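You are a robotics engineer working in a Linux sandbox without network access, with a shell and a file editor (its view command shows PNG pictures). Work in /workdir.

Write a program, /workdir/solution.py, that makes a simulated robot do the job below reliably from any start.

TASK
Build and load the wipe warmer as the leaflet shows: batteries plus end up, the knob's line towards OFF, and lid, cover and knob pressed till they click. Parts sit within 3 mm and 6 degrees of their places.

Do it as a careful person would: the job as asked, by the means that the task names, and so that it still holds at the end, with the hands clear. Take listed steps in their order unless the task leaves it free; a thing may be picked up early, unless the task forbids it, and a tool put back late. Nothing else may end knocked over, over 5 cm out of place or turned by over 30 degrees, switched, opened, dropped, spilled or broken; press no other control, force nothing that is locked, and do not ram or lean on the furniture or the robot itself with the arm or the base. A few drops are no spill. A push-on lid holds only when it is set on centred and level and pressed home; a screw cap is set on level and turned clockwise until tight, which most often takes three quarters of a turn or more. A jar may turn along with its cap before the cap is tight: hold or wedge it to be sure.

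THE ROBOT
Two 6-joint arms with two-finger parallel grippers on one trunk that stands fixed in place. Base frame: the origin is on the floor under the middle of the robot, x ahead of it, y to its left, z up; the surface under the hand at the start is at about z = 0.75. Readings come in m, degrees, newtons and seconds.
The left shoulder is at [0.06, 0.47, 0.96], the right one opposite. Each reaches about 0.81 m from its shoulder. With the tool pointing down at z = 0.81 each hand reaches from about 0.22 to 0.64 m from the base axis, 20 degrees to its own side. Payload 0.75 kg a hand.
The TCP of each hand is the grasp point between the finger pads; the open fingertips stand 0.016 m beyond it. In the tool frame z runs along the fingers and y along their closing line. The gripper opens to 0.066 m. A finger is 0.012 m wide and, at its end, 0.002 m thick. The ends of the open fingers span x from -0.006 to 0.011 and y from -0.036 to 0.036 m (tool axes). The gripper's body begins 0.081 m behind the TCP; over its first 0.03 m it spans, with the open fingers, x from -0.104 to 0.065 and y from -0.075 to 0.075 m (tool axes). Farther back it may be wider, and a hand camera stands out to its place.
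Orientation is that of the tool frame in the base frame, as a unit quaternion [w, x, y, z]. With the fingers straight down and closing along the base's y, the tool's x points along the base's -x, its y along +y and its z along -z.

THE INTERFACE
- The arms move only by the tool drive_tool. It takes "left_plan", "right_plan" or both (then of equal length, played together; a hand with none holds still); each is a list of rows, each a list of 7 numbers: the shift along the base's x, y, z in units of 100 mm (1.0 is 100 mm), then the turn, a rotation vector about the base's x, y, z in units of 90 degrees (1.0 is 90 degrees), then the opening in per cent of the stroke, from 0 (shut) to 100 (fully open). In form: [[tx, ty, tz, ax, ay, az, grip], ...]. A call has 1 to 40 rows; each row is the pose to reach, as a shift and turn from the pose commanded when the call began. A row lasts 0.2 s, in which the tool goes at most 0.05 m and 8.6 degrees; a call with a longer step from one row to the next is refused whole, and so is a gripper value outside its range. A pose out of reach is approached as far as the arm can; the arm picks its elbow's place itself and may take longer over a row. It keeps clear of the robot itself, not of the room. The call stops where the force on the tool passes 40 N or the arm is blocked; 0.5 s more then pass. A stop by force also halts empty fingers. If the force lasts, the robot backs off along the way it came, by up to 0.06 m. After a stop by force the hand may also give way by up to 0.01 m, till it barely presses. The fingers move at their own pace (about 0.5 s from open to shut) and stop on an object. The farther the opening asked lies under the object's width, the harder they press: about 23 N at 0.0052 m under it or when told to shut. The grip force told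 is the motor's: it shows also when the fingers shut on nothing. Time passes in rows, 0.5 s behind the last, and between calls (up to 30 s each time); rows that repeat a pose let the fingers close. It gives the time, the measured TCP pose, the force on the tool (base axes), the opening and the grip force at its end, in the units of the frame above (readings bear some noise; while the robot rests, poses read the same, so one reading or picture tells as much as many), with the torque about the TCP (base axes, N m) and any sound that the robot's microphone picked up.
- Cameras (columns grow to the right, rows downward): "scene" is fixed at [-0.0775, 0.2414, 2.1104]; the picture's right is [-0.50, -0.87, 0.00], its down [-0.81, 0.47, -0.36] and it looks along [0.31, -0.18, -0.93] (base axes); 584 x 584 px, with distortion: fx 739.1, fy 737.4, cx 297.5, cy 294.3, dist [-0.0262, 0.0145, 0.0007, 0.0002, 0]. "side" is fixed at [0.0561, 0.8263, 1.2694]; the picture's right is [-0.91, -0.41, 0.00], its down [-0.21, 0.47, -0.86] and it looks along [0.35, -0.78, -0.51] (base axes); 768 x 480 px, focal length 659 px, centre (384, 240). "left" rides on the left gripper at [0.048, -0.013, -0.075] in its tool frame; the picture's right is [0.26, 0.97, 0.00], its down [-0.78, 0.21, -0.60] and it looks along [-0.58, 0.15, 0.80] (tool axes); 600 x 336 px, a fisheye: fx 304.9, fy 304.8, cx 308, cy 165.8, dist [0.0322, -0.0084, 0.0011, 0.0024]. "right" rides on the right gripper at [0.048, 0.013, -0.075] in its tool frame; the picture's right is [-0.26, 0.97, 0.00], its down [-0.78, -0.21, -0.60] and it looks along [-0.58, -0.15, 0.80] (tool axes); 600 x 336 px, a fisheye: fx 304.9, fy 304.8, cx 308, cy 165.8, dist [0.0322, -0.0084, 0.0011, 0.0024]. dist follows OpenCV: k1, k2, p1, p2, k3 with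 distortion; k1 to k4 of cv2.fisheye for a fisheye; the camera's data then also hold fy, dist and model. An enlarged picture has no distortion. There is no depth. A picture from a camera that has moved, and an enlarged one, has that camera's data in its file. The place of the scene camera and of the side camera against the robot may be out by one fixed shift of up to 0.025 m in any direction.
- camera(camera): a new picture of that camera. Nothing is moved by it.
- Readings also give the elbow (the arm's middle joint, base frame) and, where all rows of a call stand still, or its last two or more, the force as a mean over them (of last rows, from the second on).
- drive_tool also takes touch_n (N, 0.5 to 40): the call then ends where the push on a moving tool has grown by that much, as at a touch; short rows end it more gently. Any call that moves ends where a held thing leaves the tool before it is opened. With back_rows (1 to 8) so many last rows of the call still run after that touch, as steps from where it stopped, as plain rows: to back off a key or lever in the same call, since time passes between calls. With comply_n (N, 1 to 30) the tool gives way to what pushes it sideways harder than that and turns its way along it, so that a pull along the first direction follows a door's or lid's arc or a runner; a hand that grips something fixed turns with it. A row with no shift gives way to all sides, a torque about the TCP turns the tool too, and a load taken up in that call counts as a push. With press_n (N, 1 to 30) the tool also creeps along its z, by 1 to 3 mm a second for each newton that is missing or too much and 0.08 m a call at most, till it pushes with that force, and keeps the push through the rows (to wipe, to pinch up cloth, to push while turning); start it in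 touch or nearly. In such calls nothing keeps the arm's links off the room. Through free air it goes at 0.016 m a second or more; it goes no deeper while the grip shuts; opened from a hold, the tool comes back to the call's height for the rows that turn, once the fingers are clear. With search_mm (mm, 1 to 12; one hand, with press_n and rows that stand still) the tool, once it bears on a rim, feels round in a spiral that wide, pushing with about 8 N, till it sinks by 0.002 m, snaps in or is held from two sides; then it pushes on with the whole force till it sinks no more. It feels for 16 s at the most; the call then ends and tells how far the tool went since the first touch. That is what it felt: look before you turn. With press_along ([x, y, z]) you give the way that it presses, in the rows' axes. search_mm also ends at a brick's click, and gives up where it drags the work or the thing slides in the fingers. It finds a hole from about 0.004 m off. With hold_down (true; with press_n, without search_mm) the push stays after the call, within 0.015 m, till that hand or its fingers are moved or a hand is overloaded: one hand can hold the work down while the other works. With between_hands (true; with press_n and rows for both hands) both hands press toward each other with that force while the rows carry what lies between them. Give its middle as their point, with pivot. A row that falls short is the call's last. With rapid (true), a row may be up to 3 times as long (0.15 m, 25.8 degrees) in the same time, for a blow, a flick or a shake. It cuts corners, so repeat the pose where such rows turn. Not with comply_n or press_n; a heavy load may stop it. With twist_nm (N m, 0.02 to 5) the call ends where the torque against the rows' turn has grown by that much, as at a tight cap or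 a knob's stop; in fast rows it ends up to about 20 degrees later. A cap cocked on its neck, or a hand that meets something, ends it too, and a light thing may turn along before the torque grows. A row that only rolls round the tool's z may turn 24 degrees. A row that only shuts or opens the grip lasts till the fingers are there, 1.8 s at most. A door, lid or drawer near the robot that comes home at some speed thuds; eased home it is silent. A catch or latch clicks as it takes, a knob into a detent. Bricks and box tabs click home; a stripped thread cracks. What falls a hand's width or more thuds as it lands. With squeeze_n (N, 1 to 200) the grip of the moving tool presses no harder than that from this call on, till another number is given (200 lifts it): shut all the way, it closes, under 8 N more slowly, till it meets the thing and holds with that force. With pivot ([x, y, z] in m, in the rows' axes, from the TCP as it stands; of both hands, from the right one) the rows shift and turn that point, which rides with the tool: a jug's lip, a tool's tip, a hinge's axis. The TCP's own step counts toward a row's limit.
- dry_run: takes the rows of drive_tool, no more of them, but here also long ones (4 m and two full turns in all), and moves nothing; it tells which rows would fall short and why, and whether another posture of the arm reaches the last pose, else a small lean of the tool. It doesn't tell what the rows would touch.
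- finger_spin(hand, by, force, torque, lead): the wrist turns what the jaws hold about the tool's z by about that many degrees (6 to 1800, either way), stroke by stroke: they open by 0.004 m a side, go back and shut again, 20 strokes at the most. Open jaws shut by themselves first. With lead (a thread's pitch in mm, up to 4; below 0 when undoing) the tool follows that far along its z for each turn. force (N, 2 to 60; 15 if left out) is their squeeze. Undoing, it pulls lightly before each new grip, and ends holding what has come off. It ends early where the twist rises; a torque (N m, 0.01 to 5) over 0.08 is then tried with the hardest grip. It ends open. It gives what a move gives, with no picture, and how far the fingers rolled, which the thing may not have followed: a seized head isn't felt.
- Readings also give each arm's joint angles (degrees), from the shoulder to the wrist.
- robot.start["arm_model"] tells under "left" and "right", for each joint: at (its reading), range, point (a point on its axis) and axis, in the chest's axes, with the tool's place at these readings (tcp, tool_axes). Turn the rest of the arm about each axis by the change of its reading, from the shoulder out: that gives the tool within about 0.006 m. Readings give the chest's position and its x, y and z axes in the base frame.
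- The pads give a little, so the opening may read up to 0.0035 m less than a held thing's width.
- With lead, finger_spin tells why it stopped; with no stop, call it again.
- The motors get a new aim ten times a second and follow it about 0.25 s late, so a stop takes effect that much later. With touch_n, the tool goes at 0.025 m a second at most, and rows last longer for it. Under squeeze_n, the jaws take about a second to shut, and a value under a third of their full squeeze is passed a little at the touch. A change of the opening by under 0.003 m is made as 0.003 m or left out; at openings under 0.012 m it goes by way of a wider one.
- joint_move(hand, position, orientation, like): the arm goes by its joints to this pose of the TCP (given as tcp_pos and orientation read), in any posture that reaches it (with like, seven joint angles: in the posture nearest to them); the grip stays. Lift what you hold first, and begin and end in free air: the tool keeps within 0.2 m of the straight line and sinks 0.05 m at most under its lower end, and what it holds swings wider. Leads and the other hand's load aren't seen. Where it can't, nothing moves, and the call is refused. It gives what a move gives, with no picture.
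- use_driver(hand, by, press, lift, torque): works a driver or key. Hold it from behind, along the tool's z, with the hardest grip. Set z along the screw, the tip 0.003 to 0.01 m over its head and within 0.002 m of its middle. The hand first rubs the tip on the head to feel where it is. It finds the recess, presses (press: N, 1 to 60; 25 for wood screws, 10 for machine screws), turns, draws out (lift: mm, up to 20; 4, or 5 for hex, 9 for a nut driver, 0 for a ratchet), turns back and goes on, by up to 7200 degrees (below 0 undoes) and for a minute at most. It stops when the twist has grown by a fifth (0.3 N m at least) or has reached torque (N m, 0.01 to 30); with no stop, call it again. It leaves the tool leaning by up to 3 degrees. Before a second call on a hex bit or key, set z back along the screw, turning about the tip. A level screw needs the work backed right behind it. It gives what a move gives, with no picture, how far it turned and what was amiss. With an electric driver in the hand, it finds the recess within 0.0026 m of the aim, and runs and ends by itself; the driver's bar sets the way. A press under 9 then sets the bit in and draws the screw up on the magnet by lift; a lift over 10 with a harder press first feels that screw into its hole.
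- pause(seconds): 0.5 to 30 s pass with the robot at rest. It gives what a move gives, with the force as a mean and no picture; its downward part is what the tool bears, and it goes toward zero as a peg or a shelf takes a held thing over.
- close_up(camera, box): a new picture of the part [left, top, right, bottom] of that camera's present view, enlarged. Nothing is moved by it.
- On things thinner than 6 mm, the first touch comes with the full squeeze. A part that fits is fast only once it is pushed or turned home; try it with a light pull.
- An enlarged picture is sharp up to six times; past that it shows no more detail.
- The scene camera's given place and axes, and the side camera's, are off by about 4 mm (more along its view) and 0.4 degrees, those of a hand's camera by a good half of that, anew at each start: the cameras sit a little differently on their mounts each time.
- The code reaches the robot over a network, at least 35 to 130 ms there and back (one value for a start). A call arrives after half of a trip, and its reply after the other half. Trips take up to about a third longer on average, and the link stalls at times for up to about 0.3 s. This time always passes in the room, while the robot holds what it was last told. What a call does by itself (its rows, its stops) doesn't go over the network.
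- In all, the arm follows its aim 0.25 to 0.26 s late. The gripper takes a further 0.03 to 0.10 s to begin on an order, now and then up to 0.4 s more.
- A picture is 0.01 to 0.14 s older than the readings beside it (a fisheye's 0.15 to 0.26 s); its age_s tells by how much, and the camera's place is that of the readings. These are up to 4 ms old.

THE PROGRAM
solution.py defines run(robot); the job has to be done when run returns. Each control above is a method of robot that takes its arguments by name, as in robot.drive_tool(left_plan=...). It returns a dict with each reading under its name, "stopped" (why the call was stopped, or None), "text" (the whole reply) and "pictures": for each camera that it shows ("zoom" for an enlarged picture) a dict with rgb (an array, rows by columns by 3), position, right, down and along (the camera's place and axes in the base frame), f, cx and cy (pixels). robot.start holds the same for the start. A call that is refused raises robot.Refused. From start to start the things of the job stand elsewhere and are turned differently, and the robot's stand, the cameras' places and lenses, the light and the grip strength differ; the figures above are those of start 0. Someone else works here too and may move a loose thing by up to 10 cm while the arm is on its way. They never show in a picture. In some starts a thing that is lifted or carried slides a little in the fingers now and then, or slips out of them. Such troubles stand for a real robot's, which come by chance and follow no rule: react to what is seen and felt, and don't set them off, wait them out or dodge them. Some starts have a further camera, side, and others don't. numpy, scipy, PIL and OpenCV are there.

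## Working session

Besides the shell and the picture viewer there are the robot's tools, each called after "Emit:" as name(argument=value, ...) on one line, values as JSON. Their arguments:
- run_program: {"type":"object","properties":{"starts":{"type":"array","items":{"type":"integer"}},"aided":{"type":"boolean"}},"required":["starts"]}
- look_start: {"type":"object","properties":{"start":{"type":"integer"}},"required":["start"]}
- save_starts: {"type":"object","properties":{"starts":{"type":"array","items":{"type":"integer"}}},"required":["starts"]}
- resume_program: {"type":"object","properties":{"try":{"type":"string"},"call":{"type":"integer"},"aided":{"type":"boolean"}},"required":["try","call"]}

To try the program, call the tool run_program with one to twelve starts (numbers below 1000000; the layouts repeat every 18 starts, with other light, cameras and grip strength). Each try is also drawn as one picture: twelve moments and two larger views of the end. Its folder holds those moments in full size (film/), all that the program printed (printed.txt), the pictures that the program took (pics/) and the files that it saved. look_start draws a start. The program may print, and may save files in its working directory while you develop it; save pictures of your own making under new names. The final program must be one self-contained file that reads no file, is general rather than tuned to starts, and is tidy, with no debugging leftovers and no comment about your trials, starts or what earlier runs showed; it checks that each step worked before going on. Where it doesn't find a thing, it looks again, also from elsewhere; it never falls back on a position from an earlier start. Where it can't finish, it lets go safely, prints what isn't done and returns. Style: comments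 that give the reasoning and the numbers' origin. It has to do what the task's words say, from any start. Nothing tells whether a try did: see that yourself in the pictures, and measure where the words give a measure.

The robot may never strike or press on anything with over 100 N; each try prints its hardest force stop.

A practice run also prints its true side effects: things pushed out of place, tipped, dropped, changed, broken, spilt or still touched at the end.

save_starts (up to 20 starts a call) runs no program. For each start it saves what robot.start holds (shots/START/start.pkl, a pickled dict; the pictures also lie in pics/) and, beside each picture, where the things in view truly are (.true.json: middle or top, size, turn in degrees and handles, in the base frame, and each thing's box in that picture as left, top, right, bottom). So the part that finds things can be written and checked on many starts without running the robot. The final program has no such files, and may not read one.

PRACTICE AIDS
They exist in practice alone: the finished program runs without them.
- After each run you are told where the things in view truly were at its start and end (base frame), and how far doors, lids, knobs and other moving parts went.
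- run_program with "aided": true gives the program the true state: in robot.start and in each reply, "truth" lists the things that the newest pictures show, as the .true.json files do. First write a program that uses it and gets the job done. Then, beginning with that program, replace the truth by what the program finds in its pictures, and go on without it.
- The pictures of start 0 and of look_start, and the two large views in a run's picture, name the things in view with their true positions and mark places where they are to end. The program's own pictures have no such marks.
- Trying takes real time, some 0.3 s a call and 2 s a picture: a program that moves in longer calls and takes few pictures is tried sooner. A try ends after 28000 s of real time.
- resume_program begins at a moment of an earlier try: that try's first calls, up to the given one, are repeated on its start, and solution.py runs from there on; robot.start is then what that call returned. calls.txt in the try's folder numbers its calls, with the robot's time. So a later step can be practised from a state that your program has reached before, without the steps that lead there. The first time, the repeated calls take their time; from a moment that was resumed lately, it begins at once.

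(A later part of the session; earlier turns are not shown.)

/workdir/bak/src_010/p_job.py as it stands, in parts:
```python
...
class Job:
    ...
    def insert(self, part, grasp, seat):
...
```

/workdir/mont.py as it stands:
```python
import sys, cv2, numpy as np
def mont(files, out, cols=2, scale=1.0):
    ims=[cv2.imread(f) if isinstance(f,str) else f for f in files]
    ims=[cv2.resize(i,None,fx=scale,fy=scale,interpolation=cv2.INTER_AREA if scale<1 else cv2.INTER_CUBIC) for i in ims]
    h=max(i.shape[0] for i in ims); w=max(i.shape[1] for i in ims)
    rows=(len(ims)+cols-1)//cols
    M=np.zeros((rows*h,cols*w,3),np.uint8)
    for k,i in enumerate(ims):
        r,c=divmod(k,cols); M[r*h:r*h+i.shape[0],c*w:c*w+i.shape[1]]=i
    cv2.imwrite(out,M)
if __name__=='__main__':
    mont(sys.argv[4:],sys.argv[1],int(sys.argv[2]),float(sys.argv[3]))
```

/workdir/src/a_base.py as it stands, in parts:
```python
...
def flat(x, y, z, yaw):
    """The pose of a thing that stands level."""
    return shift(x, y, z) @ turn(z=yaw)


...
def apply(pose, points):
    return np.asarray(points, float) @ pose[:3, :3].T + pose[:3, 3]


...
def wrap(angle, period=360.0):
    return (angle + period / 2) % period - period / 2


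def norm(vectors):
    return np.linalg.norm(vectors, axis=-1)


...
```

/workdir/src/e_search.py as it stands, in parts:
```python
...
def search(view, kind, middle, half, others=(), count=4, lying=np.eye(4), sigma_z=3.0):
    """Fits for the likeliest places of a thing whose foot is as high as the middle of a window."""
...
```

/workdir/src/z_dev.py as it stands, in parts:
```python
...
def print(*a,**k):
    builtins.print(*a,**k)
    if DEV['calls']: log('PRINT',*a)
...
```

View /workdir/tmp/m153.png

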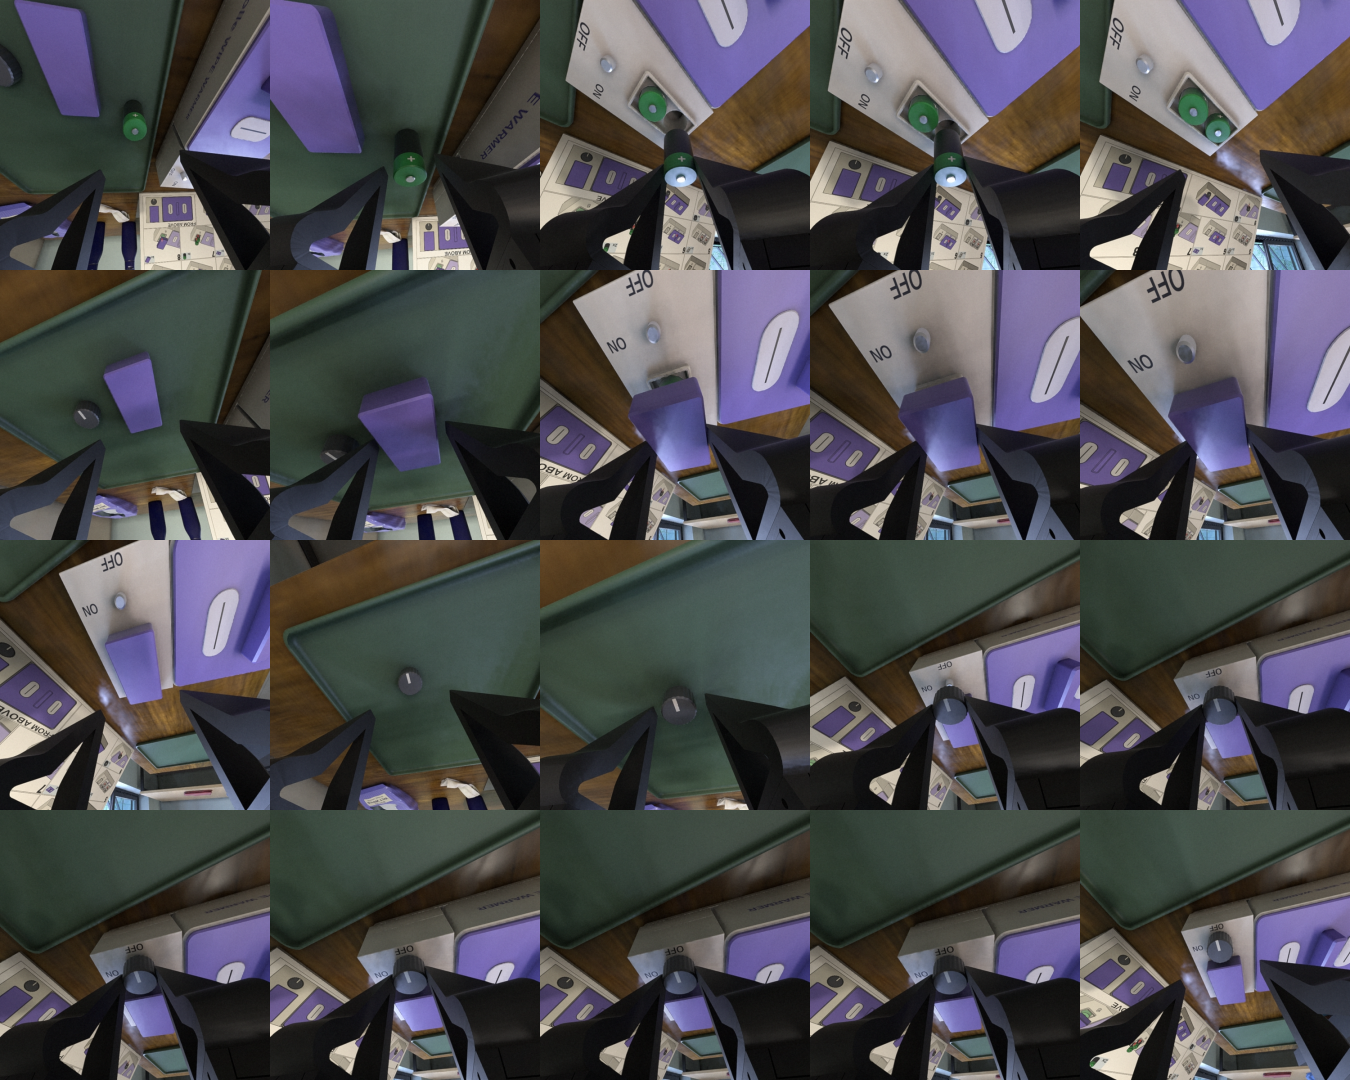

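View /workdir/runs/028_start153/film.png

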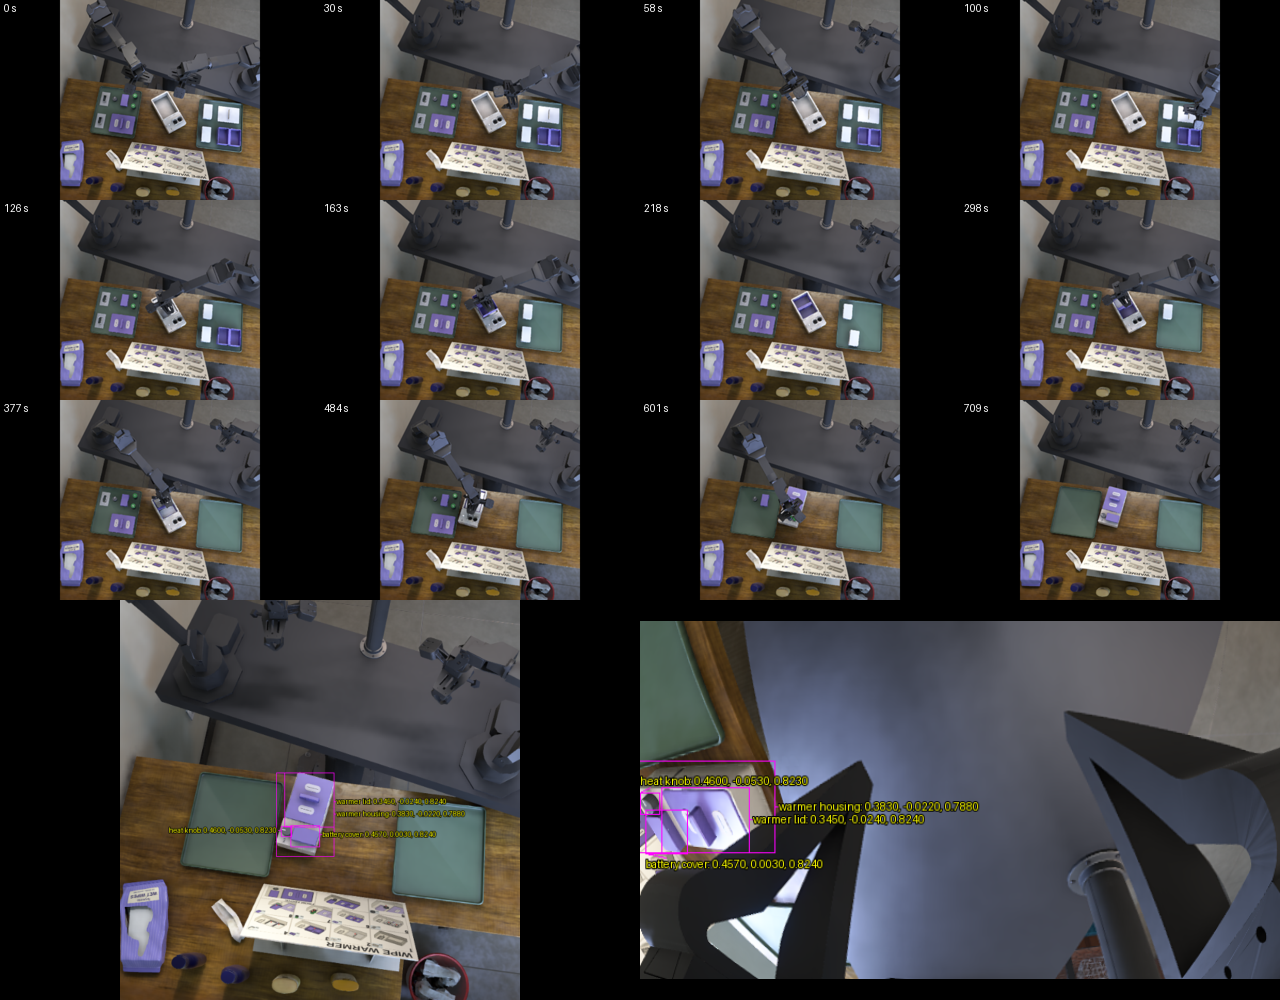

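```bash
cd /workdir && cat > tmp/measure.py <<'E'
import sys; sys.path.insert(0,'/workdir')
import numpy as np, solution as S
K=dict(h=S.HEATER,t=S.TUB,s=S.STACK,p=S.PLATE,l=S.LID,b=S.BATTERY,c=S.COVER,k=S.KNOB)
for line in sys.stdin:
    name,H,*parts=line.split(';'); x,y,a=map(float,H.split()); P=[(p.split()[0],*map(float,p.split()[1:])) for p in parts]
    best=None
    for da in np.linspace(-.5,.5,11):      # the housing's yaw is printed to a whole degree
        H=S.flat(x,y,750,a+da)
        d=[min(S.norm(S.apply(H@seat,k.shape.middle)-(px,py,pz)) for k,seat in S.STEPS if k is K[c]) for c,px,py,pz,pa in P]
        if best is None or sum(np.square(d))<sum(np.square(best)): best=d
    t=[abs(S.wrap(pa-a,K[c].symmetry)) for c,px,py,pz,pa in P if c!='b']
    print(name,len(P),'worst %.1f mm (%s), %.0f deg'%(max(best),P[int(np.argmax(best))][0],max(t)))
E
python3 tmp/measure.py <<'E'
150;343 -29 -95;h 346 8 771 -95;t 346 9 784 -96;s 350 45 781 -95;p 350 45 803 -96;s 343 -27 781 -95;p 344 -25 803 -96;b 370 -107 803 0;b 340 -104 803 0;l 346 9 824 -95;c 355 -106 824 -96;k 300 -100 823 -96
151;356 -5 9;h 320 -10 771 -171;t 319 -10 784 -171;s 355 -5 781 -171;p 355 -4 803 9;s 285 -15 781 -171;p 286 -15 803 -171;b 425 40 803 0;b 430 12 803 0;l 319 -11 824 9;c 428 26 824 9;k 436 -29 823 10
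152;388 19 178;h 427 18 771 -2;t 427 17 784 -2;s 392 17 781 -2;p 461 15 803 -2;s 462 15 781 -2;p 392 19 803 -2;b 312 16 803 0;b 312 -13 803 0;l 426 18 824 -2;c 312 1 824 -2;k 314 57 823 178
153;383 -22 3;h 345 -24 771 -176;t 345 -24 784 -176;s 381 -22 781 -176;p 380 -21 803 4;s 310 -25 781 -176;p 311 -25 803 4;b 458 -12 803 0;l 345 -24 824 3;c 457 3 824 4;k 460 -53 823 5
154;445 1 -172;h 484 6 771 -172;t 483 7 784 -172;s 448 2 781 -173;p 516 11 803 8;s 518 12 781 -172;p 449 1 803 8;b 371 -14 803 0;b 376 -44 803 0;l 483 7 824 8;c 374 -29 824 9;k 366 26 823 -171
155;350 -34 -93;h 353 4 771 -93;t 352 3 784 -93;s 350 -31 781 -94;p 355 38 803 -93;s 355 37 781 -93;p 350 -31 803 -93;b 350 -109 803 0;b 381 -111 803 0;l 352 4 824 -93;c 366 -110 824 -94;k 310 -107 823 -94
156;395 -53 -18;h 359 -41 771 162;t 359 -42 784 162;s 327 -31 781 162;p 393 -51 803 -18;s 393 -52 781 162;p 326 -30 803 -18;b 478 -42 803 0;b 468 -71 803 0;l 359 -41 824 -18;c 473 -56 824 -18;k 456 -110 823 -17
157;404 -32 -94;h 406 6 771 -94;t 407 5 784 -94;s 410 40 781 -95;p 403 -29 803 -94;s 404 -29 781 -94;p 411 41 803 -94;b 434 -109 803 0;b 403 -107 803 0;l 406 6 824 -94;c 418 -108 824 -94;k 362 -104 823 -94
158;388 -33 -97;h 393 5 771 -97;t 393 4 784 82;s 398 39 781 -97;p 397 38 803 -97;s 388 -31 781 -98;p 389 -29 803 -98;b 383 -108 803 0;b 414 -112 803 0;l 393 5 824 -98;c 398 -110 824 -98;k 343 -102 823 -98
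159;374 23 -38;h 345 46 771 142;t 344 46 784 142;s 374 25 781 142;p 372 25 803 -38;s 317 68 781 141;p 318 68 803 -38;b 454 4 803 0;b 436 -19 803 0;l 344 47 824 -38;c 445 -7 824 -38;k 411 -51 823 -38
160;402 18 -32;h 370 38 771 148;t 370 38 784 148;s 400 19 781 148;p 341 57 803 -32;s 341 56 781 148;p 400 20 803 -32;b 484 7 803 0;b 468 -18 803 0;l 369 38 824 -32;c 476 -5 824 -32;k 446 -52 823 -32
161;359 3 -78;h 351 40 771 -78;t 351 39 784 -78;s 359 6 781 -78;p 343 72 803 -78;s 345 75 781 -78;p 359 5 803 -78;b 379 -69 803 0;b 408 -63 803 0;l 351 40 824 -78;c 394 -67 824 -78;k 339 -78 823 -78
E
f=($(ls runs/028_start161/pics/*_zoom.png)); echo ${#f[@]}; python3 mont.py tmp/m161.png 5 0.45 ${f[@]:42:15}; head -3 runs/028_start161/calls.txt | cut -c1-200
```

```text
150 11 worst 1.3 mm (s), 1 deg
151 11 worst 2.4 mm (p), 1 deg
152 11 worst 2.2 mm (s), 0 deg
153 10 worst 1.5 mm (p), 2 deg
154 11 worst 1.4 mm (h), 1 deg
155 11 worst 2.1 mm (s), 1 deg
156 11 worst 1.7 mm (s), 1 deg
157 11 worst 1.3 mm (p), 1 deg
158 11 worst 1.5 mm (p), 1 deg
159 11 worst 2.3 mm (s), 1 deg
160 11 worst 1.4 mm (s), 0 deg
161 11 worst 2.8 mm (p), 0 deg
105
1 1.8 s joint_move
2 3.8 s joint_move
3 3.9 s close_up
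```

View /workdir/tmp/m161.png

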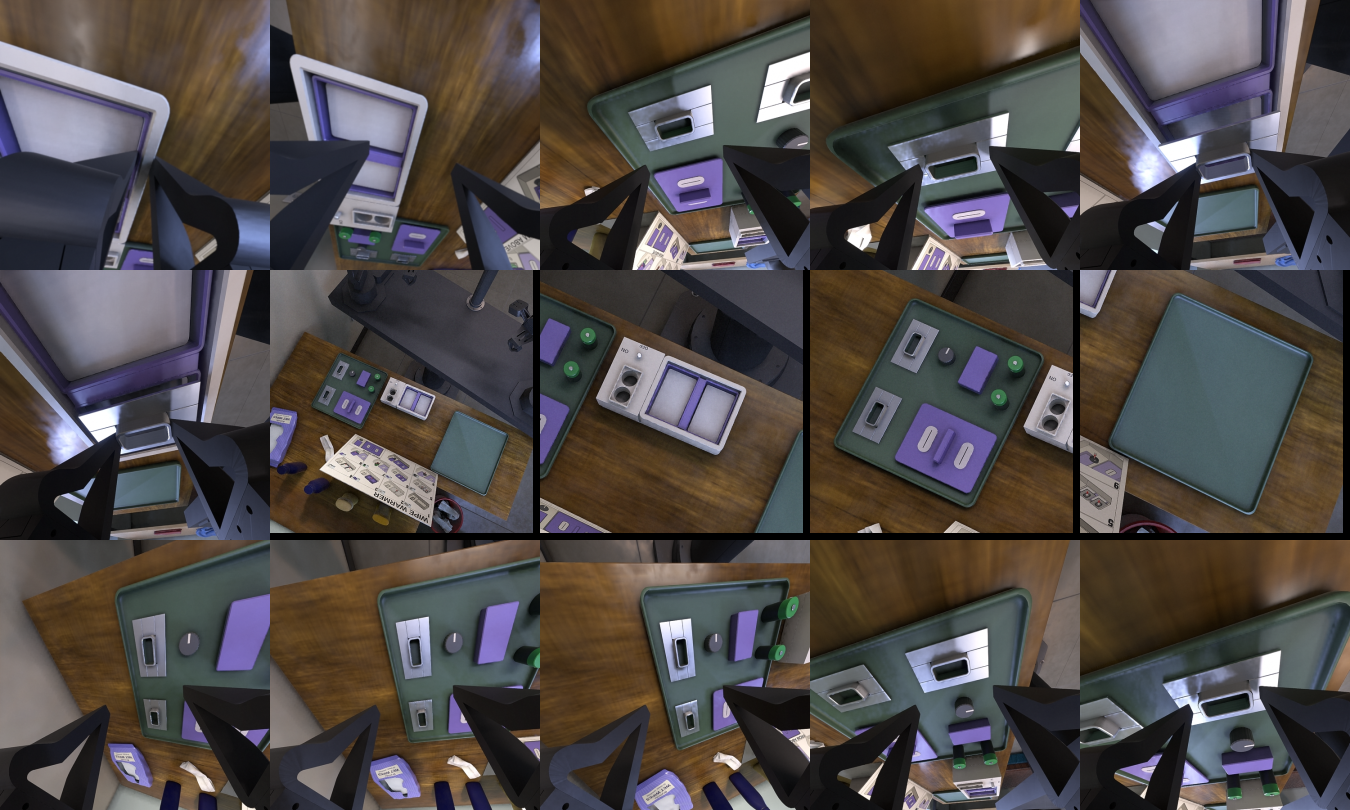

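```bash
cd /workdir && python3 - <<'E'
import glob,re,collections,numpy as np, solution as S
np.set_printoptions(precision=2,suppress=True)
D=collections.defaultdict(list)
for f in sorted(glob.glob('runs/0*/log.txt')):
    k=None; tub=None
    for l in open(f):
        m=re.search(r'===== (.*) (left|right)',l)
        if m: k=m.group(1)
        if ' sits ' in l and 'T[' in l and k:
            for t in re.findall(r'\[([^\]]*)\]',l[l.index('T['):]):
                v=np.array(t.split(),float); seats=[s[:2,3].round() for kk,s in S.STEPS if kk.name==k]
                if not seats: continue
                d=min((v[:2]-s for s in seats),key=np.linalg.norm)
                if np.linalg.norm(d)<6:
                    D[k].append(d)
                    if k=='twin tub': tub=d
                    elif k in('wipe stack','press plate') and tub is not None: D[k+' in tub'].append(d-tub)
for k,v in D.items():
    v=np.array(v); n=np.sort(np.linalg.norm(v,axis=1)); print(k,len(v),'max|xy|',np.abs(v).max(0),'norm median %.2f'%np.median(n),n[-4:])
E
```

```text
heater plate 32 max|xy| [1.4 1.2] norm median 0.94 [1.35 1.4  1.4  1.56]
twin tub 30 max|xy| [1.8 1.3] norm median 0.83 [1.36 1.39 2.01 2.08]
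wipe stack 85 max|xy| [2.1 2.7] norm median 1.22 [2.37 2.55 2.7  2.7 ]
wipe stack in tub 85 max|xy| [3.7 1.9] norm median 1.39 [2.44 2.98 4.11 4.11]
press plate 78 max|xy| [2.3 2. ] norm median 1.17 [1.98 2.   2.   2.92]
press plate in tub 78 max|xy| [3.  2.9] norm median 1.19 [2.86 3.05 3.07 3.84]
lid 25 max|xy| [0.8 0.8] norm median 0.50 [0.78 0.81 0.86 1.06]
battery 67 max|xy| [1.3 1.4] norm median 0.81 [1.36 1.36 1.41 1.41]
battery cover 18 max|xy| [0.7 1.3] norm median 0.70 [0.9  0.92 0.94 1.33]
knob 18 max|xy| [0.8 1. ] norm median 0.75 [0.92 0.92 1.06 1.28]
```

Emit:
run_program(starts=[162,163,164,165,166,167,5234,40817,123461,300007,654321,999983])

```text
start 162: the program ran to its end; ended at 958 s after 411 calls; force stops 0; side effects: none; picture: runs/029_start162/film.png
truly, at the start (base frame, m): warmer housing middle [0.378, 0.006, 0.788], turned 6.0 degrees; heater plate middle [0.353, 0.368, 0.767], turned -93.0 degrees; twin tub middle [0.473, 0.359, 0.776], turned 89.0 degrees; wipe stack middle [0.345, 0.236, 0.769], turned -93.0 degrees; press plate middle [0.288, -0.33, 0.761], turned -98.0 degrees; wipe stack middle [0.485, 0.228, 0.769], turned -93.0 degrees; press plate middle [0.426, -0.35, 0.761], turned -98.0 degrees; battery middle [0.281, -0.139, 0.779], turned -98.0 degrees; battery middle [0.345, -0.148, 0.779], turned -98.0 degrees; warmer lid middle [0.448, -0.216, 0.77], turned -98.0 degrees; battery cover middle [0.301, -0.204, 0.764], turned -98.0 degrees; heat knob middle [0.292, -0.267, 0.763], turned -98.0 degrees; parts tray middle [0.37, -0.253, 0.757], turned -98.0 degrees; parts tray middle [0.42, 0.314, 0.757], turned -93.0 degrees; wipe warmer leaflet middle [0.658, -0.01, 0.883], turned -94.0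 degrees; wet wipe middle [0.659, -0.288, 0.759], its own corners [[0.671, -0.269, 0.756], [0.707, -0.249, 0.753], [0.607, -0.331, 0.772], [0.615, -0.344, 0.75]], 27% lying open
truly, at the end (base frame, m): warmer housing middle [0.337, -0.026, 0.788], turned -1.0 degrees; heater plate middle [0.299, -0.025, 0.771], turned 179.0 degrees; twin tub middle [0.299, -0.026, 0.784], turned -1.0 degrees; wipe stack middle [0.334, -0.026, 0.781], turned 179.0 degrees; press plate middle [0.334, -0.027, 0.803], turned -1.0 degrees; wipe stack middle [0.264, -0.026, 0.781], turned 179.0 degrees; press plate middle [0.265, -0.026, 0.803], turned -1.0 degrees; battery middle [0.412, -0.023, 0.803], turned -104.0 degrees; battery middle [0.412, 0.007, 0.803], turned -102.0 degrees; warmer lid middle [0.299, -0.025, 0.824], turned -1.0 degrees; battery cover middle [0.412, -0.007, 0.824], turned -1.0 degrees; heat knob middle [0.411, -0.063, 0.823], turned -1.0 degrees
truly, parts that move: yellow bottle lid turns from 0 (shut) to 150 (open) degrees: -0 at the start, -0 to -0 on the way, -0 at the end; cream bottle lid turns from 0 (shut) to 150 (open) degrees: -0 at the start, -0 to -0 on the way, -0 at the end; navy bottle lid turns from 0 (shut) to 150 (open) degrees: -0 at the start, -0 to -0 on the way, -0 at the end; navy bottle lid turns from 0 (shut) to 150 (open) degrees: -0 at the start, -0 to -0 on the way, -0 at the end; navy bottle lid turns from 0 (shut) to 150 (open) degrees: -0 at the start, -0 to -0 on the way, -0 at the end
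Heater plate, attempt 1: the heater plate is not where it was expected
Lid, attempt 1: the housing is not where it was expected
Lid, attempt 2: stopped in row 18 (left hand): the arm was blocked; the commanded pose is now the measured one
The wipe warmer is built and loaded.

start 163: the program ran to its end; ended at 687 s after 355 calls; force stops 0; side effects: none; picture: runs/029_start163/film.png
truly, at the start (base frame, m): warmer housing middle [0.411, 0.016, 0.788], turned 108.0 degrees; heater plate middle [0.305, 0.369, 0.767], turned -90.0 degrees; twin tub middle [0.445, 0.368, 0.776], turned -90.0 degrees; wipe stack middle [0.305, 0.237, 0.769], turned -90.0 degrees; press plate middle [0.315, -0.377, 0.761], turned -92.0 degrees; wipe stack middle [0.445, 0.236, 0.769], turned -90.0 degrees; press plate middle [0.454, -0.382, 0.761], turned -92.0 degrees; battery middle [0.287, -0.188, 0.779], turned -92.0 degrees; battery middle [0.352, -0.19, 0.779], turned -92.0 degrees; warmer lid middle [0.462, -0.246, 0.77], turned -92.0 degrees; battery cover middle [0.314, -0.251, 0.764], turned -92.0 degrees; heat knob middle [0.312, -0.314, 0.763], turned -92.0 degrees; parts tray middle [0.388, -0.292, 0.757], turned -92.0 degrees; parts tray middle [0.375, 0.319, 0.757], turned -90.0 degrees; wipe warmer leaflet middle [0.646, 0.025, 0.883], turned -88.0 degrees; wet wipe middle [0.678, -0.261, 0.759], its own corners [[0.689, -0.241, 0.756], [0.723, -0.217, 0.753], [0.631, -0.308, 0.772], [0.64, -0.321, 0.75]], 27% lying open
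truly, at the end (base frame, m): warmer housing middle [0.341, 0.014, 0.788], turned 173.0 degrees; heater plate middle [0.379, 0.01, 0.771], turned 173.0 degrees; twin tub middle [0.378, 0.01, 0.784], turned 173.0 degrees; wipe stack middle [0.344, 0.013, 0.781], turned 173.0 degrees; press plate middle [0.344, 0.013, 0.803], turned -7.0 degrees; wipe stack middle [0.414, 0.006, 0.781], turned 173.0 degrees; press plate middle [0.413, 0.005, 0.803], turned -7.0 degrees; battery middle [0.266, 0.019, 0.803], turned -85.0 degrees; battery middle [0.262, -0.012, 0.803], turned -71.0 degrees; warmer lid middle [0.379, 0.01, 0.824], turned -7.0 degrees; battery cover middle [0.264, 0.004, 0.824], turned -7.0 degrees; heat knob middle [0.271, 0.059, 0.823], turned 173.0 degrees
truly, parts that move: navy bottle lid turns from 0 (shut) to 150 (open) degrees: -0 at the start, -0 to -0 on the way, -0 at the end; yellow bottle lid turns from 0 (shut) to 150 (open) degrees: -0 at the start, -0 to -0 on the way, -0 at the end
The wipe warmer is built and loaded.

start 164: the program ran to its end; ended at 727 s after 386 calls; force stops 0; side effects: none; picture: runs/029_start164/film.png
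truly, at the start (base frame, m): warmer housing middle [0.458, 0.069, 0.788], turned 38.0 degrees; heater plate middle [0.324, 0.425, 0.767], turned -77.0 degrees; twin tub middle [0.461, 0.456, 0.776], turned -77.0 degrees; wipe stack middle [0.353, 0.296, 0.769], turned -77.0 degrees; press plate middle [0.483, -0.307, 0.761], turned -76.0 degrees; wipe stack middle [0.49, 0.327, 0.769], turned -77.0 degrees; press plate middle [0.619, -0.273, 0.761], turned -76.0 degrees; battery middle [0.403, -0.134, 0.779], turned -76.0 degrees; battery middle [0.466, -0.118, 0.779], turned -76.0 degrees; warmer lid middle [0.587, -0.141, 0.77], turned -76.0 degrees; battery cover middle [0.447, -0.186, 0.764], turned -76.0 degrees; heat knob middle [0.463, -0.248, 0.763], turned -76.0 degrees; parts tray middle [0.404, 0.392, 0.757], turned -77.0 degrees; parts tray middle [0.529, -0.205, 0.757], turned -76.0 degrees; wipe warmer leaflet middle [0.713, 0.154, 0.883], turned -77.0 degrees
truly, at the end (base frame, m): warmer housing middle [0.435, 0.03, 0.788], turned 173.0 degrees; heater plate middle [0.474, 0.025, 0.771], turned -7.0 degrees; twin tub middle [0.474, 0.024, 0.784], turned -7.0 degrees; wipe stack middle [0.439, 0.028, 0.781], turned -7.0 degrees; press plate middle [0.507, 0.019, 0.803], turned -7.0 degrees; wipe stack middle [0.509, 0.019, 0.781], turned -7.0 degrees; press plate middle [0.44, 0.03, 0.803], turned -7.0 degrees; battery middle [0.357, 0.004, 0.803], turned -58.0 degrees; battery middle [0.361, 0.033, 0.803], turned -79.0 degrees; warmer lid middle [0.473, 0.025, 0.824], turned -7.0 degrees; battery cover middle [0.359, 0.019, 0.824], turned -7.0 degrees; heat knob middle [0.365, 0.074, 0.823], turned 173.0 degrees
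truly, parts that move: yellow bottle lid turns from 0 (shut) to 150 (open) degrees: -0 at the start, -0 to -0 on the way, -0 at the end; cream bottle lid turns from 0 (shut) to 150 (open) degrees: -0 at the start, -0 to -0 on the way, -0 at the end
The wipe warmer is built and loaded.

start 165: the program ran to its end; ended at 710 s after 344 calls; force stops 0; side effects: none; picture: runs/029_start165/film.png
truly, at the start (base frame, m): warmer housing middle [0.374, 0.049, 0.788], turned 114.0 degrees; heater plate middle [0.264, 0.38, 0.767], turned -83.0 degrees; twin tub middle [0.403, 0.396, 0.776], turned -83.0 degrees; wipe stack middle [0.279, 0.249, 0.769], turned -83.0 degrees; press plate middle [0.334, -0.327, 0.761], turned -84.0 degrees; wipe stack middle [0.418, 0.265, 0.769], turned -83.0 degrees; press plate middle [0.473, -0.311, 0.761], turned -84.0 degrees; battery middle [0.278, -0.144, 0.779], turned -84.0 degrees; battery middle [0.343, -0.137, 0.779], turned -84.0 degrees; warmer lid middle [0.46, -0.176, 0.77], turned -84.0 degrees; battery cover middle [0.315, -0.202, 0.764], turned -84.0 degrees; heat knob middle [0.322, -0.265, 0.763], turned -84.0 degrees; parts tray middle [0.394, -0.231, 0.757], turned -84.0 degrees; parts tray middle [0.339, 0.339, 0.757], turned -83.0 degrees; wipe warmer leaflet middle [0.622, 0.069, 0.883], turned -83.0 degrees
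truly, at the end (base frame, m): warmer housing middle [0.327, 0.042, 0.788], turned 135.0 degrees; heater plate middle [0.354, 0.015, 0.771], turned -45.0 degrees; twin tub middle [0.354, 0.016, 0.784], turned -45.0 degrees; wipe stack middle [0.329, 0.041, 0.781], turned 135.0 degrees; press plate middle [0.378, -0.009, 0.803], turned -45.0 degrees; wipe stack middle [0.379, -0.008, 0.781], turned 135.0 degrees; press plate middle [0.33, 0.041, 0.803], turned -45.0 degrees; battery middle [0.249, 0.07, 0.803], turned -56.0 degrees; battery middle [0.27, 0.092, 0.803], turned -52.0 degrees; warmer lid middle [0.354, 0.015, 0.824], turned -45.0 degrees; battery cover middle [0.26, 0.081, 0.824], turned -45.0 degrees; heat knob middle [0.299, 0.121, 0.823], turned 135.0 degrees
truly, parts that move: yellow bottle lid turns from 0 (shut) to 150 (open) degrees: -0 at the start, -0 to -0 on the way, -0 at the end
Wipe stack, attempt 1: the wipe stack is not where it was expected
The wipe warmer is built and loaded.

start 166: the program ran to its end; ended at 799 s after 372 calls; force stops 0; side effects: none; picture: runs/029_start166/film.png
truly, at the start (base frame, m): warmer housing middle [0.44, -0.064, 0.788], turned 8.0 degrees; heater plate middle [0.486, 0.306, 0.767], turned -106.0 degrees; twin tub middle [0.621, 0.267, 0.776], turned -106.0 degrees; wipe stack middle [0.45, 0.179, 0.769], turned -106.0 degrees; press plate middle [0.302, -0.447, 0.761], turned -107.0 degrees; wipe stack middle [0.585, 0.14, 0.769], turned -106.0 degrees; press plate middle [0.435, -0.488, 0.761], turned -107.0 degrees; battery middle [0.324, -0.257, 0.779], turned -107.0 degrees; battery middle [0.386, -0.276, 0.779], turned -107.0 degrees; warmer lid middle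 [0.477, -0.359, 0.77], turned -107.0 degrees; battery cover middle [0.334, -0.325, 0.764], turned -107.0 degrees; heat knob middle [0.315, -0.385, 0.763], turned -107.0 degrees; parts tray middle [0.394, -0.384, 0.757], turned -107.0 degrees; parts tray middle [0.54, 0.239, 0.757], turned -106.0 degrees; wipe warmer leaflet middle [0.722, -0.143, 0.883], turned -104.0 degrees
truly, at the end (base frame, m): warmer housing middle [0.411, -0.052, 0.788], turned -12.0 degrees; heater plate middle [0.375, -0.044, 0.771], turned 168.0 degrees; twin tub middle [0.374, -0.044, 0.784], turned 168.0 degrees; wipe stack middle [0.34, -0.038, 0.781], turned 168.0 degrees; press plate middle [0.408, -0.05, 0.803], turned -12.0 degrees; wipe stack middle [0.407, -0.052, 0.781], turned 168.0 degrees; press plate middle [0.339, -0.038, 0.803], turned -12.0 degrees; battery middle [0.485, -0.062, 0.803], turned -95.0 degrees; battery middle [0.491, -0.033, 0.803], turned -79.0 degrees; warmer lid middle [0.374, -0.044, 0.824], turned -12.0 degrees; battery cover middle [0.488, -0.047, 0.824], turned -12.0 degrees; heat knob middle [0.477, -0.102, 0.823], turned -14.0 degrees
truly, parts that move: yellow bottle lid turns from 0 (shut) to 150 (open) degrees: -0 at the start, -0 to -0 on the way, -0 at the end
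Wipe stack, attempt 1: stopped in row 8 (left hand): the held thing left the tool; the commanded pose is now the measured one
The wipe warmer is built and loaded.

start 167: the program ran to its end; ended at 662 s after 364 calls; force stops 0; side effects: none; picture: runs/029_start167/film.png
truly, at the start (base frame, m): warmer housing middle [0.482, -0.053, 0.788], turned -69.0 degrees; heater plate middle [0.455, 0.295, 0.767], turned -100.0 degrees; twin tub middle [0.592, 0.271, 0.776], turned -100.0 degrees; wipe stack middle [0.432, 0.165, 0.769], turned -100.0 degrees; press plate middle [0.328, -0.411, 0.761], turned -100.0 degrees; wipe stack middle [0.57, 0.141, 0.769], turned -100.0 degrees; press plate middle [0.466, -0.434, 0.761], turned -100.0 degrees; battery middle [0.325, -0.22, 0.779], turned -100.0 degrees; battery middle [0.389, -0.231, 0.779], turned -100.0 degrees; warmer lid middle [0.491, -0.301, 0.77], turned -100.0 degrees; battery cover middle [0.344, -0.286, 0.764], turned -100.0 degrees; heat knob middle [0.334, -0.348, 0.763], turned -100.0 degrees; parts tray middle [0.412, -0.336, 0.757], turned -100.0 degrees; parts tray middle [0.515, 0.234, 0.757], turned -100.0 degrees; wipe warmer leaflet middle [0.71, -0.104, 0.883], turned -100.0 degrees; wet wipe middle [0.685, -0.39, 0.759], its own corners [[0.7, -0.373, 0.756], [0.738, -0.357, 0.753], [0.629, -0.427, 0.772], [0.636, -0.441, 0.75]], 27% lying open
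truly, at the end (base frame, m): warmer housing middle [0.381, -0.042, 0.788], turned -98.0 degrees; heater plate middle [0.386, -0.005, 0.771], turned -98.0 degrees; twin tub middle [0.386, -0.004, 0.784], turned -98.0 degrees; wipe stack middle [0.39, 0.032, 0.781], turned -98.0 degrees; press plate middle [0.391, 0.031, 0.803], turned -98.0 degrees; wipe stack middle [0.381, -0.038, 0.781], turned -98.0 degrees; press plate middle [0.381, -0.039, 0.803], turned -98.0 degrees; battery middle [0.406, -0.121, 0.803], turned -105.0 degrees; battery middle [0.375, -0.117, 0.803], turned -78.0 degrees; warmer lid middle [0.386, -0.004, 0.824], turned -98.0 degrees; battery cover middle [0.39, -0.119, 0.824], turned -98.0 degrees; heat knob middle [0.335, -0.111, 0.823], turned -98.0 degrees
truly, parts that move: yellow bottle lid turns from 0 (shut) to 150 (open) degrees: -0 at the start, -0 to -0 on the way, -0 at the end; cream bottle lid turns from 0 (shut) to 150 (open) degrees: -0 at the start, -0 to -0 on the way, -0 at the end
Wipe stack, attempt 1: stopped in row 6 (left hand): the held thing left the tool; the commanded pose is now the measured one
The wipe warmer is built and loaded.

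start 5234: the program ran to its end; ended at 673 s after 333 calls; force stops 0; side effects: none; picture: runs/029_start5234/film.png
truly, at the start (base frame, m): warmer housing middle [0.528, -0.046, 0.788], turned -98.0 degrees; heater plate middle [0.489, 0.31, 0.767], turned -103.0 degrees; twin tub middle [0.628, 0.306, 0.776], turned 163.0 degrees; wipe stack middle [0.459, 0.181, 0.769], turned -103.0 degrees; press plate middle [0.346, -0.399, 0.761], turned -103.0 degrees; wipe stack middle [0.595, 0.149, 0.769], turned -103.0 degrees; press plate middle [0.483, -0.43, 0.761], turned -103.0 degrees; battery middle [0.353, -0.208, 0.779], turned -103.0 degrees; battery middle [0.417, -0.222, 0.779], turned -103.0 degrees; warmer lid middle [0.515, -0.297, 0.77], turned -103.0 degrees; battery cover middle [0.369, -0.275, 0.764], turned -103.0 degrees; heat knob middle [0.355, -0.336, 0.763], turned -103.0 degrees; parts tray middle [0.434, -0.328, 0.757], turned -103.0 degrees; wet wipe middle [0.713, -0.389, 0.759], its own corners [[0.728, -0.373, 0.756], [0.766, -0.357, 0.753], [0.656, -0.425, 0.772], [0.662, -0.439, 0.75]], 27% lying open; navy bottle lid middle [0.811, -0.49, 0.922], turned to -0.0 degrees (shut 0.0, open 150.0); wipe warmer leaflet middle [0.746, -0.119, 0.883], turned -101.0 degrees
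truly, at the end (base frame, m): warmer housing middle [0.39, -0.042, 0.788], turned -102.0 degrees; heater plate middle [0.398, -0.005, 0.771], turned -102.0 degrees; twin tub middle [0.398, -0.004, 0.784], turned 78.0 degrees; wipe stack middle [0.406, 0.03, 0.781], turned -102.0 degrees; press plate middle [0.39, -0.038, 0.803], turned -102.0 degrees; wipe stack middle [0.39, -0.038, 0.781], turned -102.0 degrees; press plate middle [0.406, 0.031, 0.803], turned -102.0 degrees; battery middle [0.38, -0.116, 0.803], turned -84.0 degrees; battery middle [0.409, -0.122, 0.803], turned -139.0 degrees; warmer lid middle [0.398, -0.005, 0.824], turned -102.0 degrees; battery cover middle [0.395, -0.119, 0.824], turned -102.0 degrees; heat knob middle [0.34, -0.108, 0.823], turned -102.0 degrees
truly, parts that move: navy bottle lid turns from 0 (shut) to 150 (open) degrees: -0 at the start, -0 to -0 on the way, -0 at the end; cream bottle lid turns from 0 (shut) to 150 (open) degrees: -0 at the start, -0 to -0 on the way, -0 at the end
Heater plate, attempt 1: the housing is not where it was expected
The wipe warmer is built and loaded.

start 40817: the program ran to its end; ended at 676 s after 352 calls; force stops 0; side effects: none; picture: runs/029_start40817/film.png
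truly, at the start (base frame, m): warmer housing middle [0.466, -0.035, 0.788], turned -122.0 degrees; heater plate middle [0.423, 0.34, 0.767], turned -99.0 degrees; twin tub middle [0.561, 0.318, 0.776], turned -99.0 degrees; wipe stack middle [0.402, 0.21, 0.769], turned -99.0 degrees; press plate middle [0.284, -0.416, 0.761], turned -102.0 degrees; wipe stack middle [0.54, 0.187, 0.769], turned -99.0 degrees; press plate middle [0.421, -0.446, 0.761], turned -102.0 degrees; battery middle [0.29, -0.225, 0.779], turned -102.0 degrees; battery middle [0.353, -0.239, 0.779], turned -102.0 degrees; warmer lid middle [0.452, -0.314, 0.77], turned -102.0 degrees; battery cover middle [0.306, -0.292, 0.764], turned -102.0 degrees; heat knob middle [0.293, -0.354, 0.763], turned -102.0 degrees; parts tray middle [0.371, -0.345, 0.757], turned -102.0 degrees; parts tray middle [0.484, 0.28, 0.757], turned -99.0 degrees; wipe warmer leaflet middle [0.683, -0.056, 0.883], turned -99.0 degrees
truly, at the end (base frame, m): warmer housing middle [0.351, -0.034, 0.788], turned -93.0 degrees; heater plate middle [0.354, 0.004, 0.771], turned -93.0 degrees; twin tub middle [0.353, 0.004, 0.784], turned -93.0 degrees; wipe stack middle [0.351, -0.031, 0.781], turned -93.0 degrees; press plate middle [0.355, 0.04, 0.803], turned -93.0 degrees; wipe stack middle [0.356, 0.038, 0.781], turned -93.0 degrees; press plate middle [0.351, -0.03, 0.803], turned -93.0 degrees; battery middle [0.382, -0.11, 0.803], turned -113.0 degrees; battery middle [0.352, -0.11, 0.803], turned -82.0 degrees; warmer lid middle [0.353, 0.004, 0.824], turned -93.0 degrees; battery cover middle [0.367, -0.11, 0.824], turned -94.0 degrees; heat knob middle [0.311, -0.107, 0.823], turned -94.0 degrees
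truly, parts that move: yellow bottle lid turns from 0 (shut) to 150 (open) degrees: -0 at the start, -0 to -0 on the way, -0 at the end; cream bottle lid turns from 0 (shut) to 150 (open) degrees: -0 at the start, -0 to -0 on the way, -0 at the end; navy bottle lid turns from 0 (shut) to 150 (open) degrees: -0 at the start, -0 to -0 on the way, -0 at the end
Wipe stack, attempt 1: stopped in row 6 (left hand): the held thing left the tool; the commanded pose is now the measured one
The wipe warmer is built and loaded.

start 123461: the program ran to its end; ended at 735 s after 368 calls; force stops 0; side effects: none; picture: runs/029_start123461/film.png
truly, at the start (base frame, m): warmer housing middle [0.41, 0.1, 0.788], turned -78.0 degrees; heater plate middle [0.314, 0.409, 0.767], turned -80.0 degrees; twin tub middle [0.452, 0.432, 0.776], turned -80.0 degrees; wipe stack middle [0.337, 0.278, 0.769], turned -80.0 degrees; press plate middle [0.425, -0.354, 0.761], turned -79.0 degrees; wipe stack middle [0.475, 0.302, 0.769], turned -80.0 degrees; press plate middle [0.563, -0.328, 0.761], turned -79.0 degrees; battery middle [0.356, -0.176, 0.779], turned -79.0 degrees; battery middle [0.42, -0.164, 0.779], turned -79.0 degrees; warmer lid middle [0.54, -0.194, 0.77], turned -79.0 degrees; battery cover middle [0.397, -0.231, 0.764], turned -79.0 degrees; heat knob middle [0.409, -0.293, 0.763], turned -79.0 degrees; parts tray middle [0.478, -0.254, 0.757], turned -79.0 degrees; parts tray middle [0.392, 0.371, 0.757], turned -80.0 degrees; wipe warmer leaflet middle [0.689, 0.118, 0.883], turned -80.0 degrees
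truly, at the end (base frame, m): warmer housing middle [0.357, -0.004, 0.788], turned -78.0 degrees; heater plate middle [0.349, 0.033, 0.771], turned -78.0 degrees; twin tub middle [0.35, 0.033, 0.784], turned -78.0 degrees; wipe stack middle [0.356, -0.001, 0.781], turned -78.0 degrees; press plate middle [0.342, 0.067, 0.803], turned -78.0 degrees; wipe stack middle [0.342, 0.068, 0.781], turned -78.0 degrees; press plate middle [0.358, -0.001, 0.803], turned -78.0 degrees; battery middle [0.407, -0.071, 0.803], turned -78.0 degrees; battery middle [0.378, -0.076, 0.803], turned -81.0 degrees; warmer lid middle [0.349, 0.033, 0.824], turned -78.0 degrees; battery cover middle [0.392, -0.073, 0.824], turned -78.0 degrees; heat knob middle [0.338, -0.085, 0.823], turned -79.0 degrees
truly, parts that move: yellow bottle lid turns from 0 (shut) to 150 (open) degrees: -0 at the start, -0 to -0 on the way, -0 at the end
Wipe stack, attempt 1: the fingers did not get to their place
Wipe stack, attempt 1: neither arm can bring the wipe stack to its place
The wipe warmer is built and loaded.

start 300007: the program ran to its end; ended at 646 s after 335 calls; force stops 0; side effects: none; picture: runs/029_start300007/film.png
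truly, at the start (base frame, m): warmer housing middle [0.411, 0.016, 0.788], turned 108.0 degrees; heater plate middle [0.305, 0.369, 0.767], turned -90.0 degrees; twin tub middle [0.445, 0.368, 0.776], turned -90.0 degrees; wipe stack middle [0.305, 0.237, 0.769], turned -90.0 degrees; press plate middle [0.315, -0.377, 0.761], turned -92.0 degrees; wipe stack middle [0.445, 0.236, 0.769], turned -90.0 degrees; press plate middle [0.454, -0.382, 0.761], turned -92.0 degrees; battery middle [0.287, -0.188, 0.779], turned -92.0 degrees; battery middle [0.352, -0.19, 0.779], turned -92.0 degrees; warmer lid middle [0.462, -0.246, 0.77], turned -92.0 degrees; battery cover middle [0.314, -0.251, 0.764], turned -92.0 degrees; heat knob middle [0.312, -0.314, 0.763], turned -92.0 degrees; parts tray middle [0.388, -0.292, 0.757], turned -92.0 degrees; wipe warmer leaflet middle [0.646, 0.025, 0.883], turned -88.0 degrees; parts tray middle [0.375, 0.319, 0.757], turned -90.0 degrees; yellow bottle lid middle [0.783, 0.084, 0.907], turned to -0.0 degrees (shut 0.0, open 150.0)
truly, at the end (base frame, m): warmer housing middle [0.337, 0.01, 0.788], turned 169.0 degrees; heater plate middle [0.374, 0.003, 0.771], turned 169.0 degrees; twin tub middle [0.375, 0.002, 0.784], turned 169.0 degrees; wipe stack middle [0.341, 0.007, 0.781], turned 169.0 degrees; press plate middle [0.34, 0.008, 0.803], turned -11.0 degrees; wipe stack middle [0.409, -0.005, 0.781], turned 169.0 degrees; press plate middle [0.41, -0.004, 0.803], turned -11.0 degrees; battery middle [0.257, -0.01, 0.803], turned -55.0 degrees; battery middle [0.263, 0.02, 0.803], turned -45.0 degrees; warmer lid middle [0.374, 0.002, 0.824], turned -11.0 degrees; battery cover middle [0.259, 0.004, 0.824], turned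 -11.0 degrees; heat knob middle [0.27, 0.059, 0.823], turned 169.0 degrees
truly, parts that move: yellow bottle lid turns from 0 (shut) to 150 (open) degrees: -0 at the start, -0 to -0 on the way, -0 at the end
The wipe warmer is built and loaded.

start 654321: the program ran to its end; ended at 624 s after 327 calls; force stops 0; side effects: none; picture: runs/029_start654321/film.png
truly, at the start (base frame, m): warmer housing middle [0.374, 0.049, 0.788], turned 114.0 degrees; heater plate middle [0.264, 0.38, 0.767], turned -83.0 degrees; twin tub middle [0.403, 0.396, 0.776], turned -83.0 degrees; wipe stack middle [0.279, 0.249, 0.769], turned -83.0 degrees; press plate middle [0.334, -0.327, 0.761], turned -84.0 degrees; wipe stack middle [0.418, 0.265, 0.769], turned -83.0 degrees; press plate middle [0.473, -0.311, 0.761], turned -84.0 degrees; battery middle [0.278, -0.144, 0.779], turned -84.0 degrees; battery middle [0.343, -0.137, 0.779], turned -84.0 degrees; warmer lid middle [0.46, -0.176, 0.77], turned -84.0 degrees; battery cover middle [0.315, -0.202, 0.764], turned -84.0 degrees; heat knob middle [0.322, -0.265, 0.763], turned -84.0 degrees; parts tray middle [0.394, -0.231, 0.757], turned -84.0 degrees; parts tray middle [0.339, 0.339, 0.757], turned -83.0 degrees; wipe warmer leaflet middle [0.622, 0.069, 0.883], turned -83.0 degrees; wet wipe middle [0.678, -0.212, 0.759], its own corners [[0.688, -0.192, 0.756], [0.72, -0.165, 0.753], [0.635, -0.264, 0.772], [0.645, -0.275, 0.75]], 27% lying open
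truly, at the end (base frame, m): warmer housing middle [0.304, 0.034, 0.788], turned 132.0 degrees; heater plate middle [0.33, 0.006, 0.771], turned -48.0 degrees; twin tub middle [0.331, 0.006, 0.784], turned -48.0 degrees; wipe stack middle [0.307, 0.031, 0.781], turned 132.0 degrees; press plate middle [0.307, 0.033, 0.803], turned -48.0 degrees; wipe stack middle [0.354, -0.019, 0.781], turned 132.0 degrees; press plate middle [0.355, -0.02, 0.803], turned -48.0 degrees; battery middle [0.25, 0.086, 0.803], turned -68.0 degrees; battery middle [0.228, 0.066, 0.803], turned -48.0 degrees; warmer lid middle [0.33, 0.005, 0.824], turned -48.0 degrees; battery cover middle [0.239, 0.076, 0.824], turned -48.0 degrees; heat knob middle [0.281, 0.113, 0.823], turned 134.0 degrees
truly, parts that move: navy bottle lid turns from 0 (shut) to 150 (open) degrees: -0 at the start, -0 to -0 on the way, -0 at the end; yellow bottle lid turns from 0 (shut) to 150 (open) degrees: -0 at the start, -0 to -0 on the way, -0 at the end
The wipe warmer is built and loaded.

start 999983: the program ran to its end; ended at 745 s after 367 calls; force stops 0; side effects: none; picture: runs/029_start999983/film.png
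truly, at the start (base frame, m): warmer housing middle [0.466, -0.035, 0.788], turned -122.0 degrees; heater plate middle [0.423, 0.34, 0.767], turned -99.0 degrees; twin tub middle [0.561, 0.318, 0.776], turned -99.0 degrees; wipe stack middle [0.402, 0.21, 0.769], turned -99.0 degrees; press plate middle [0.284, -0.416, 0.761], turned -102.0 degrees; wipe stack middle [0.54, 0.187, 0.769], turned -99.0 degrees; press plate middle [0.421, -0.446, 0.761], turned -102.0 degrees; battery middle [0.29, -0.225, 0.779], turned -102.0 degrees; battery middle [0.353, -0.239, 0.779], turned -102.0 degrees; warmer lid middle [0.452, -0.314, 0.77], turned -102.0 degrees; battery cover middle [0.306, -0.292, 0.764], turned -102.0 degrees; heat knob middle [0.293, -0.354, 0.763], turned -102.0 degrees; parts tray middle [0.371, -0.345, 0.757], turned -102.0 degrees; parts tray middle [0.484, 0.28, 0.757], turned -99.0 degrees
truly, at the end (base frame, m): warmer housing middle [0.358, -0.043, 0.788], turned -111.0 degrees; heater plate middle [0.373, -0.008, 0.771], turned -111.0 degrees; twin tub middle [0.372, -0.008, 0.784], turned -111.0 degrees; wipe stack middle [0.36, -0.042, 0.781], turned -111.0 degrees; press plate middle [0.385, 0.026, 0.803], turned -111.0 degrees; wipe stack middle [0.386, 0.025, 0.781], turned -111.0 degrees; press plate middle [0.358, -0.041, 0.803], turned -111.0 degrees; battery middle [0.336, -0.115, 0.803], turned -103.0 degrees; battery middle [0.364, -0.125, 0.803], turned -142.0 degrees; warmer lid middle [0.372, -0.008, 0.824], turned -111.0 degrees; battery cover middle [0.35, -0.12, 0.824], turned -111.0 degrees; heat knob middle [0.298, -0.1, 0.823], turned -112.0 degrees
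truly, parts that move: yellow bottle lid turns from 0 (shut) to 150 (open) degrees: -0 at the start, -0 to -0 on the way, -0 at the end; navy bottle lid turns from 0 (shut) to 150 (open) degrees: -0 at the start, -0 to -0 on the way, -0 at the end
Wipe stack, attempt 1: stopped in row 8 (left hand): the held thing left the tool; the commanded pose is now the measured one
The wipe warmer is built and loaded.
```

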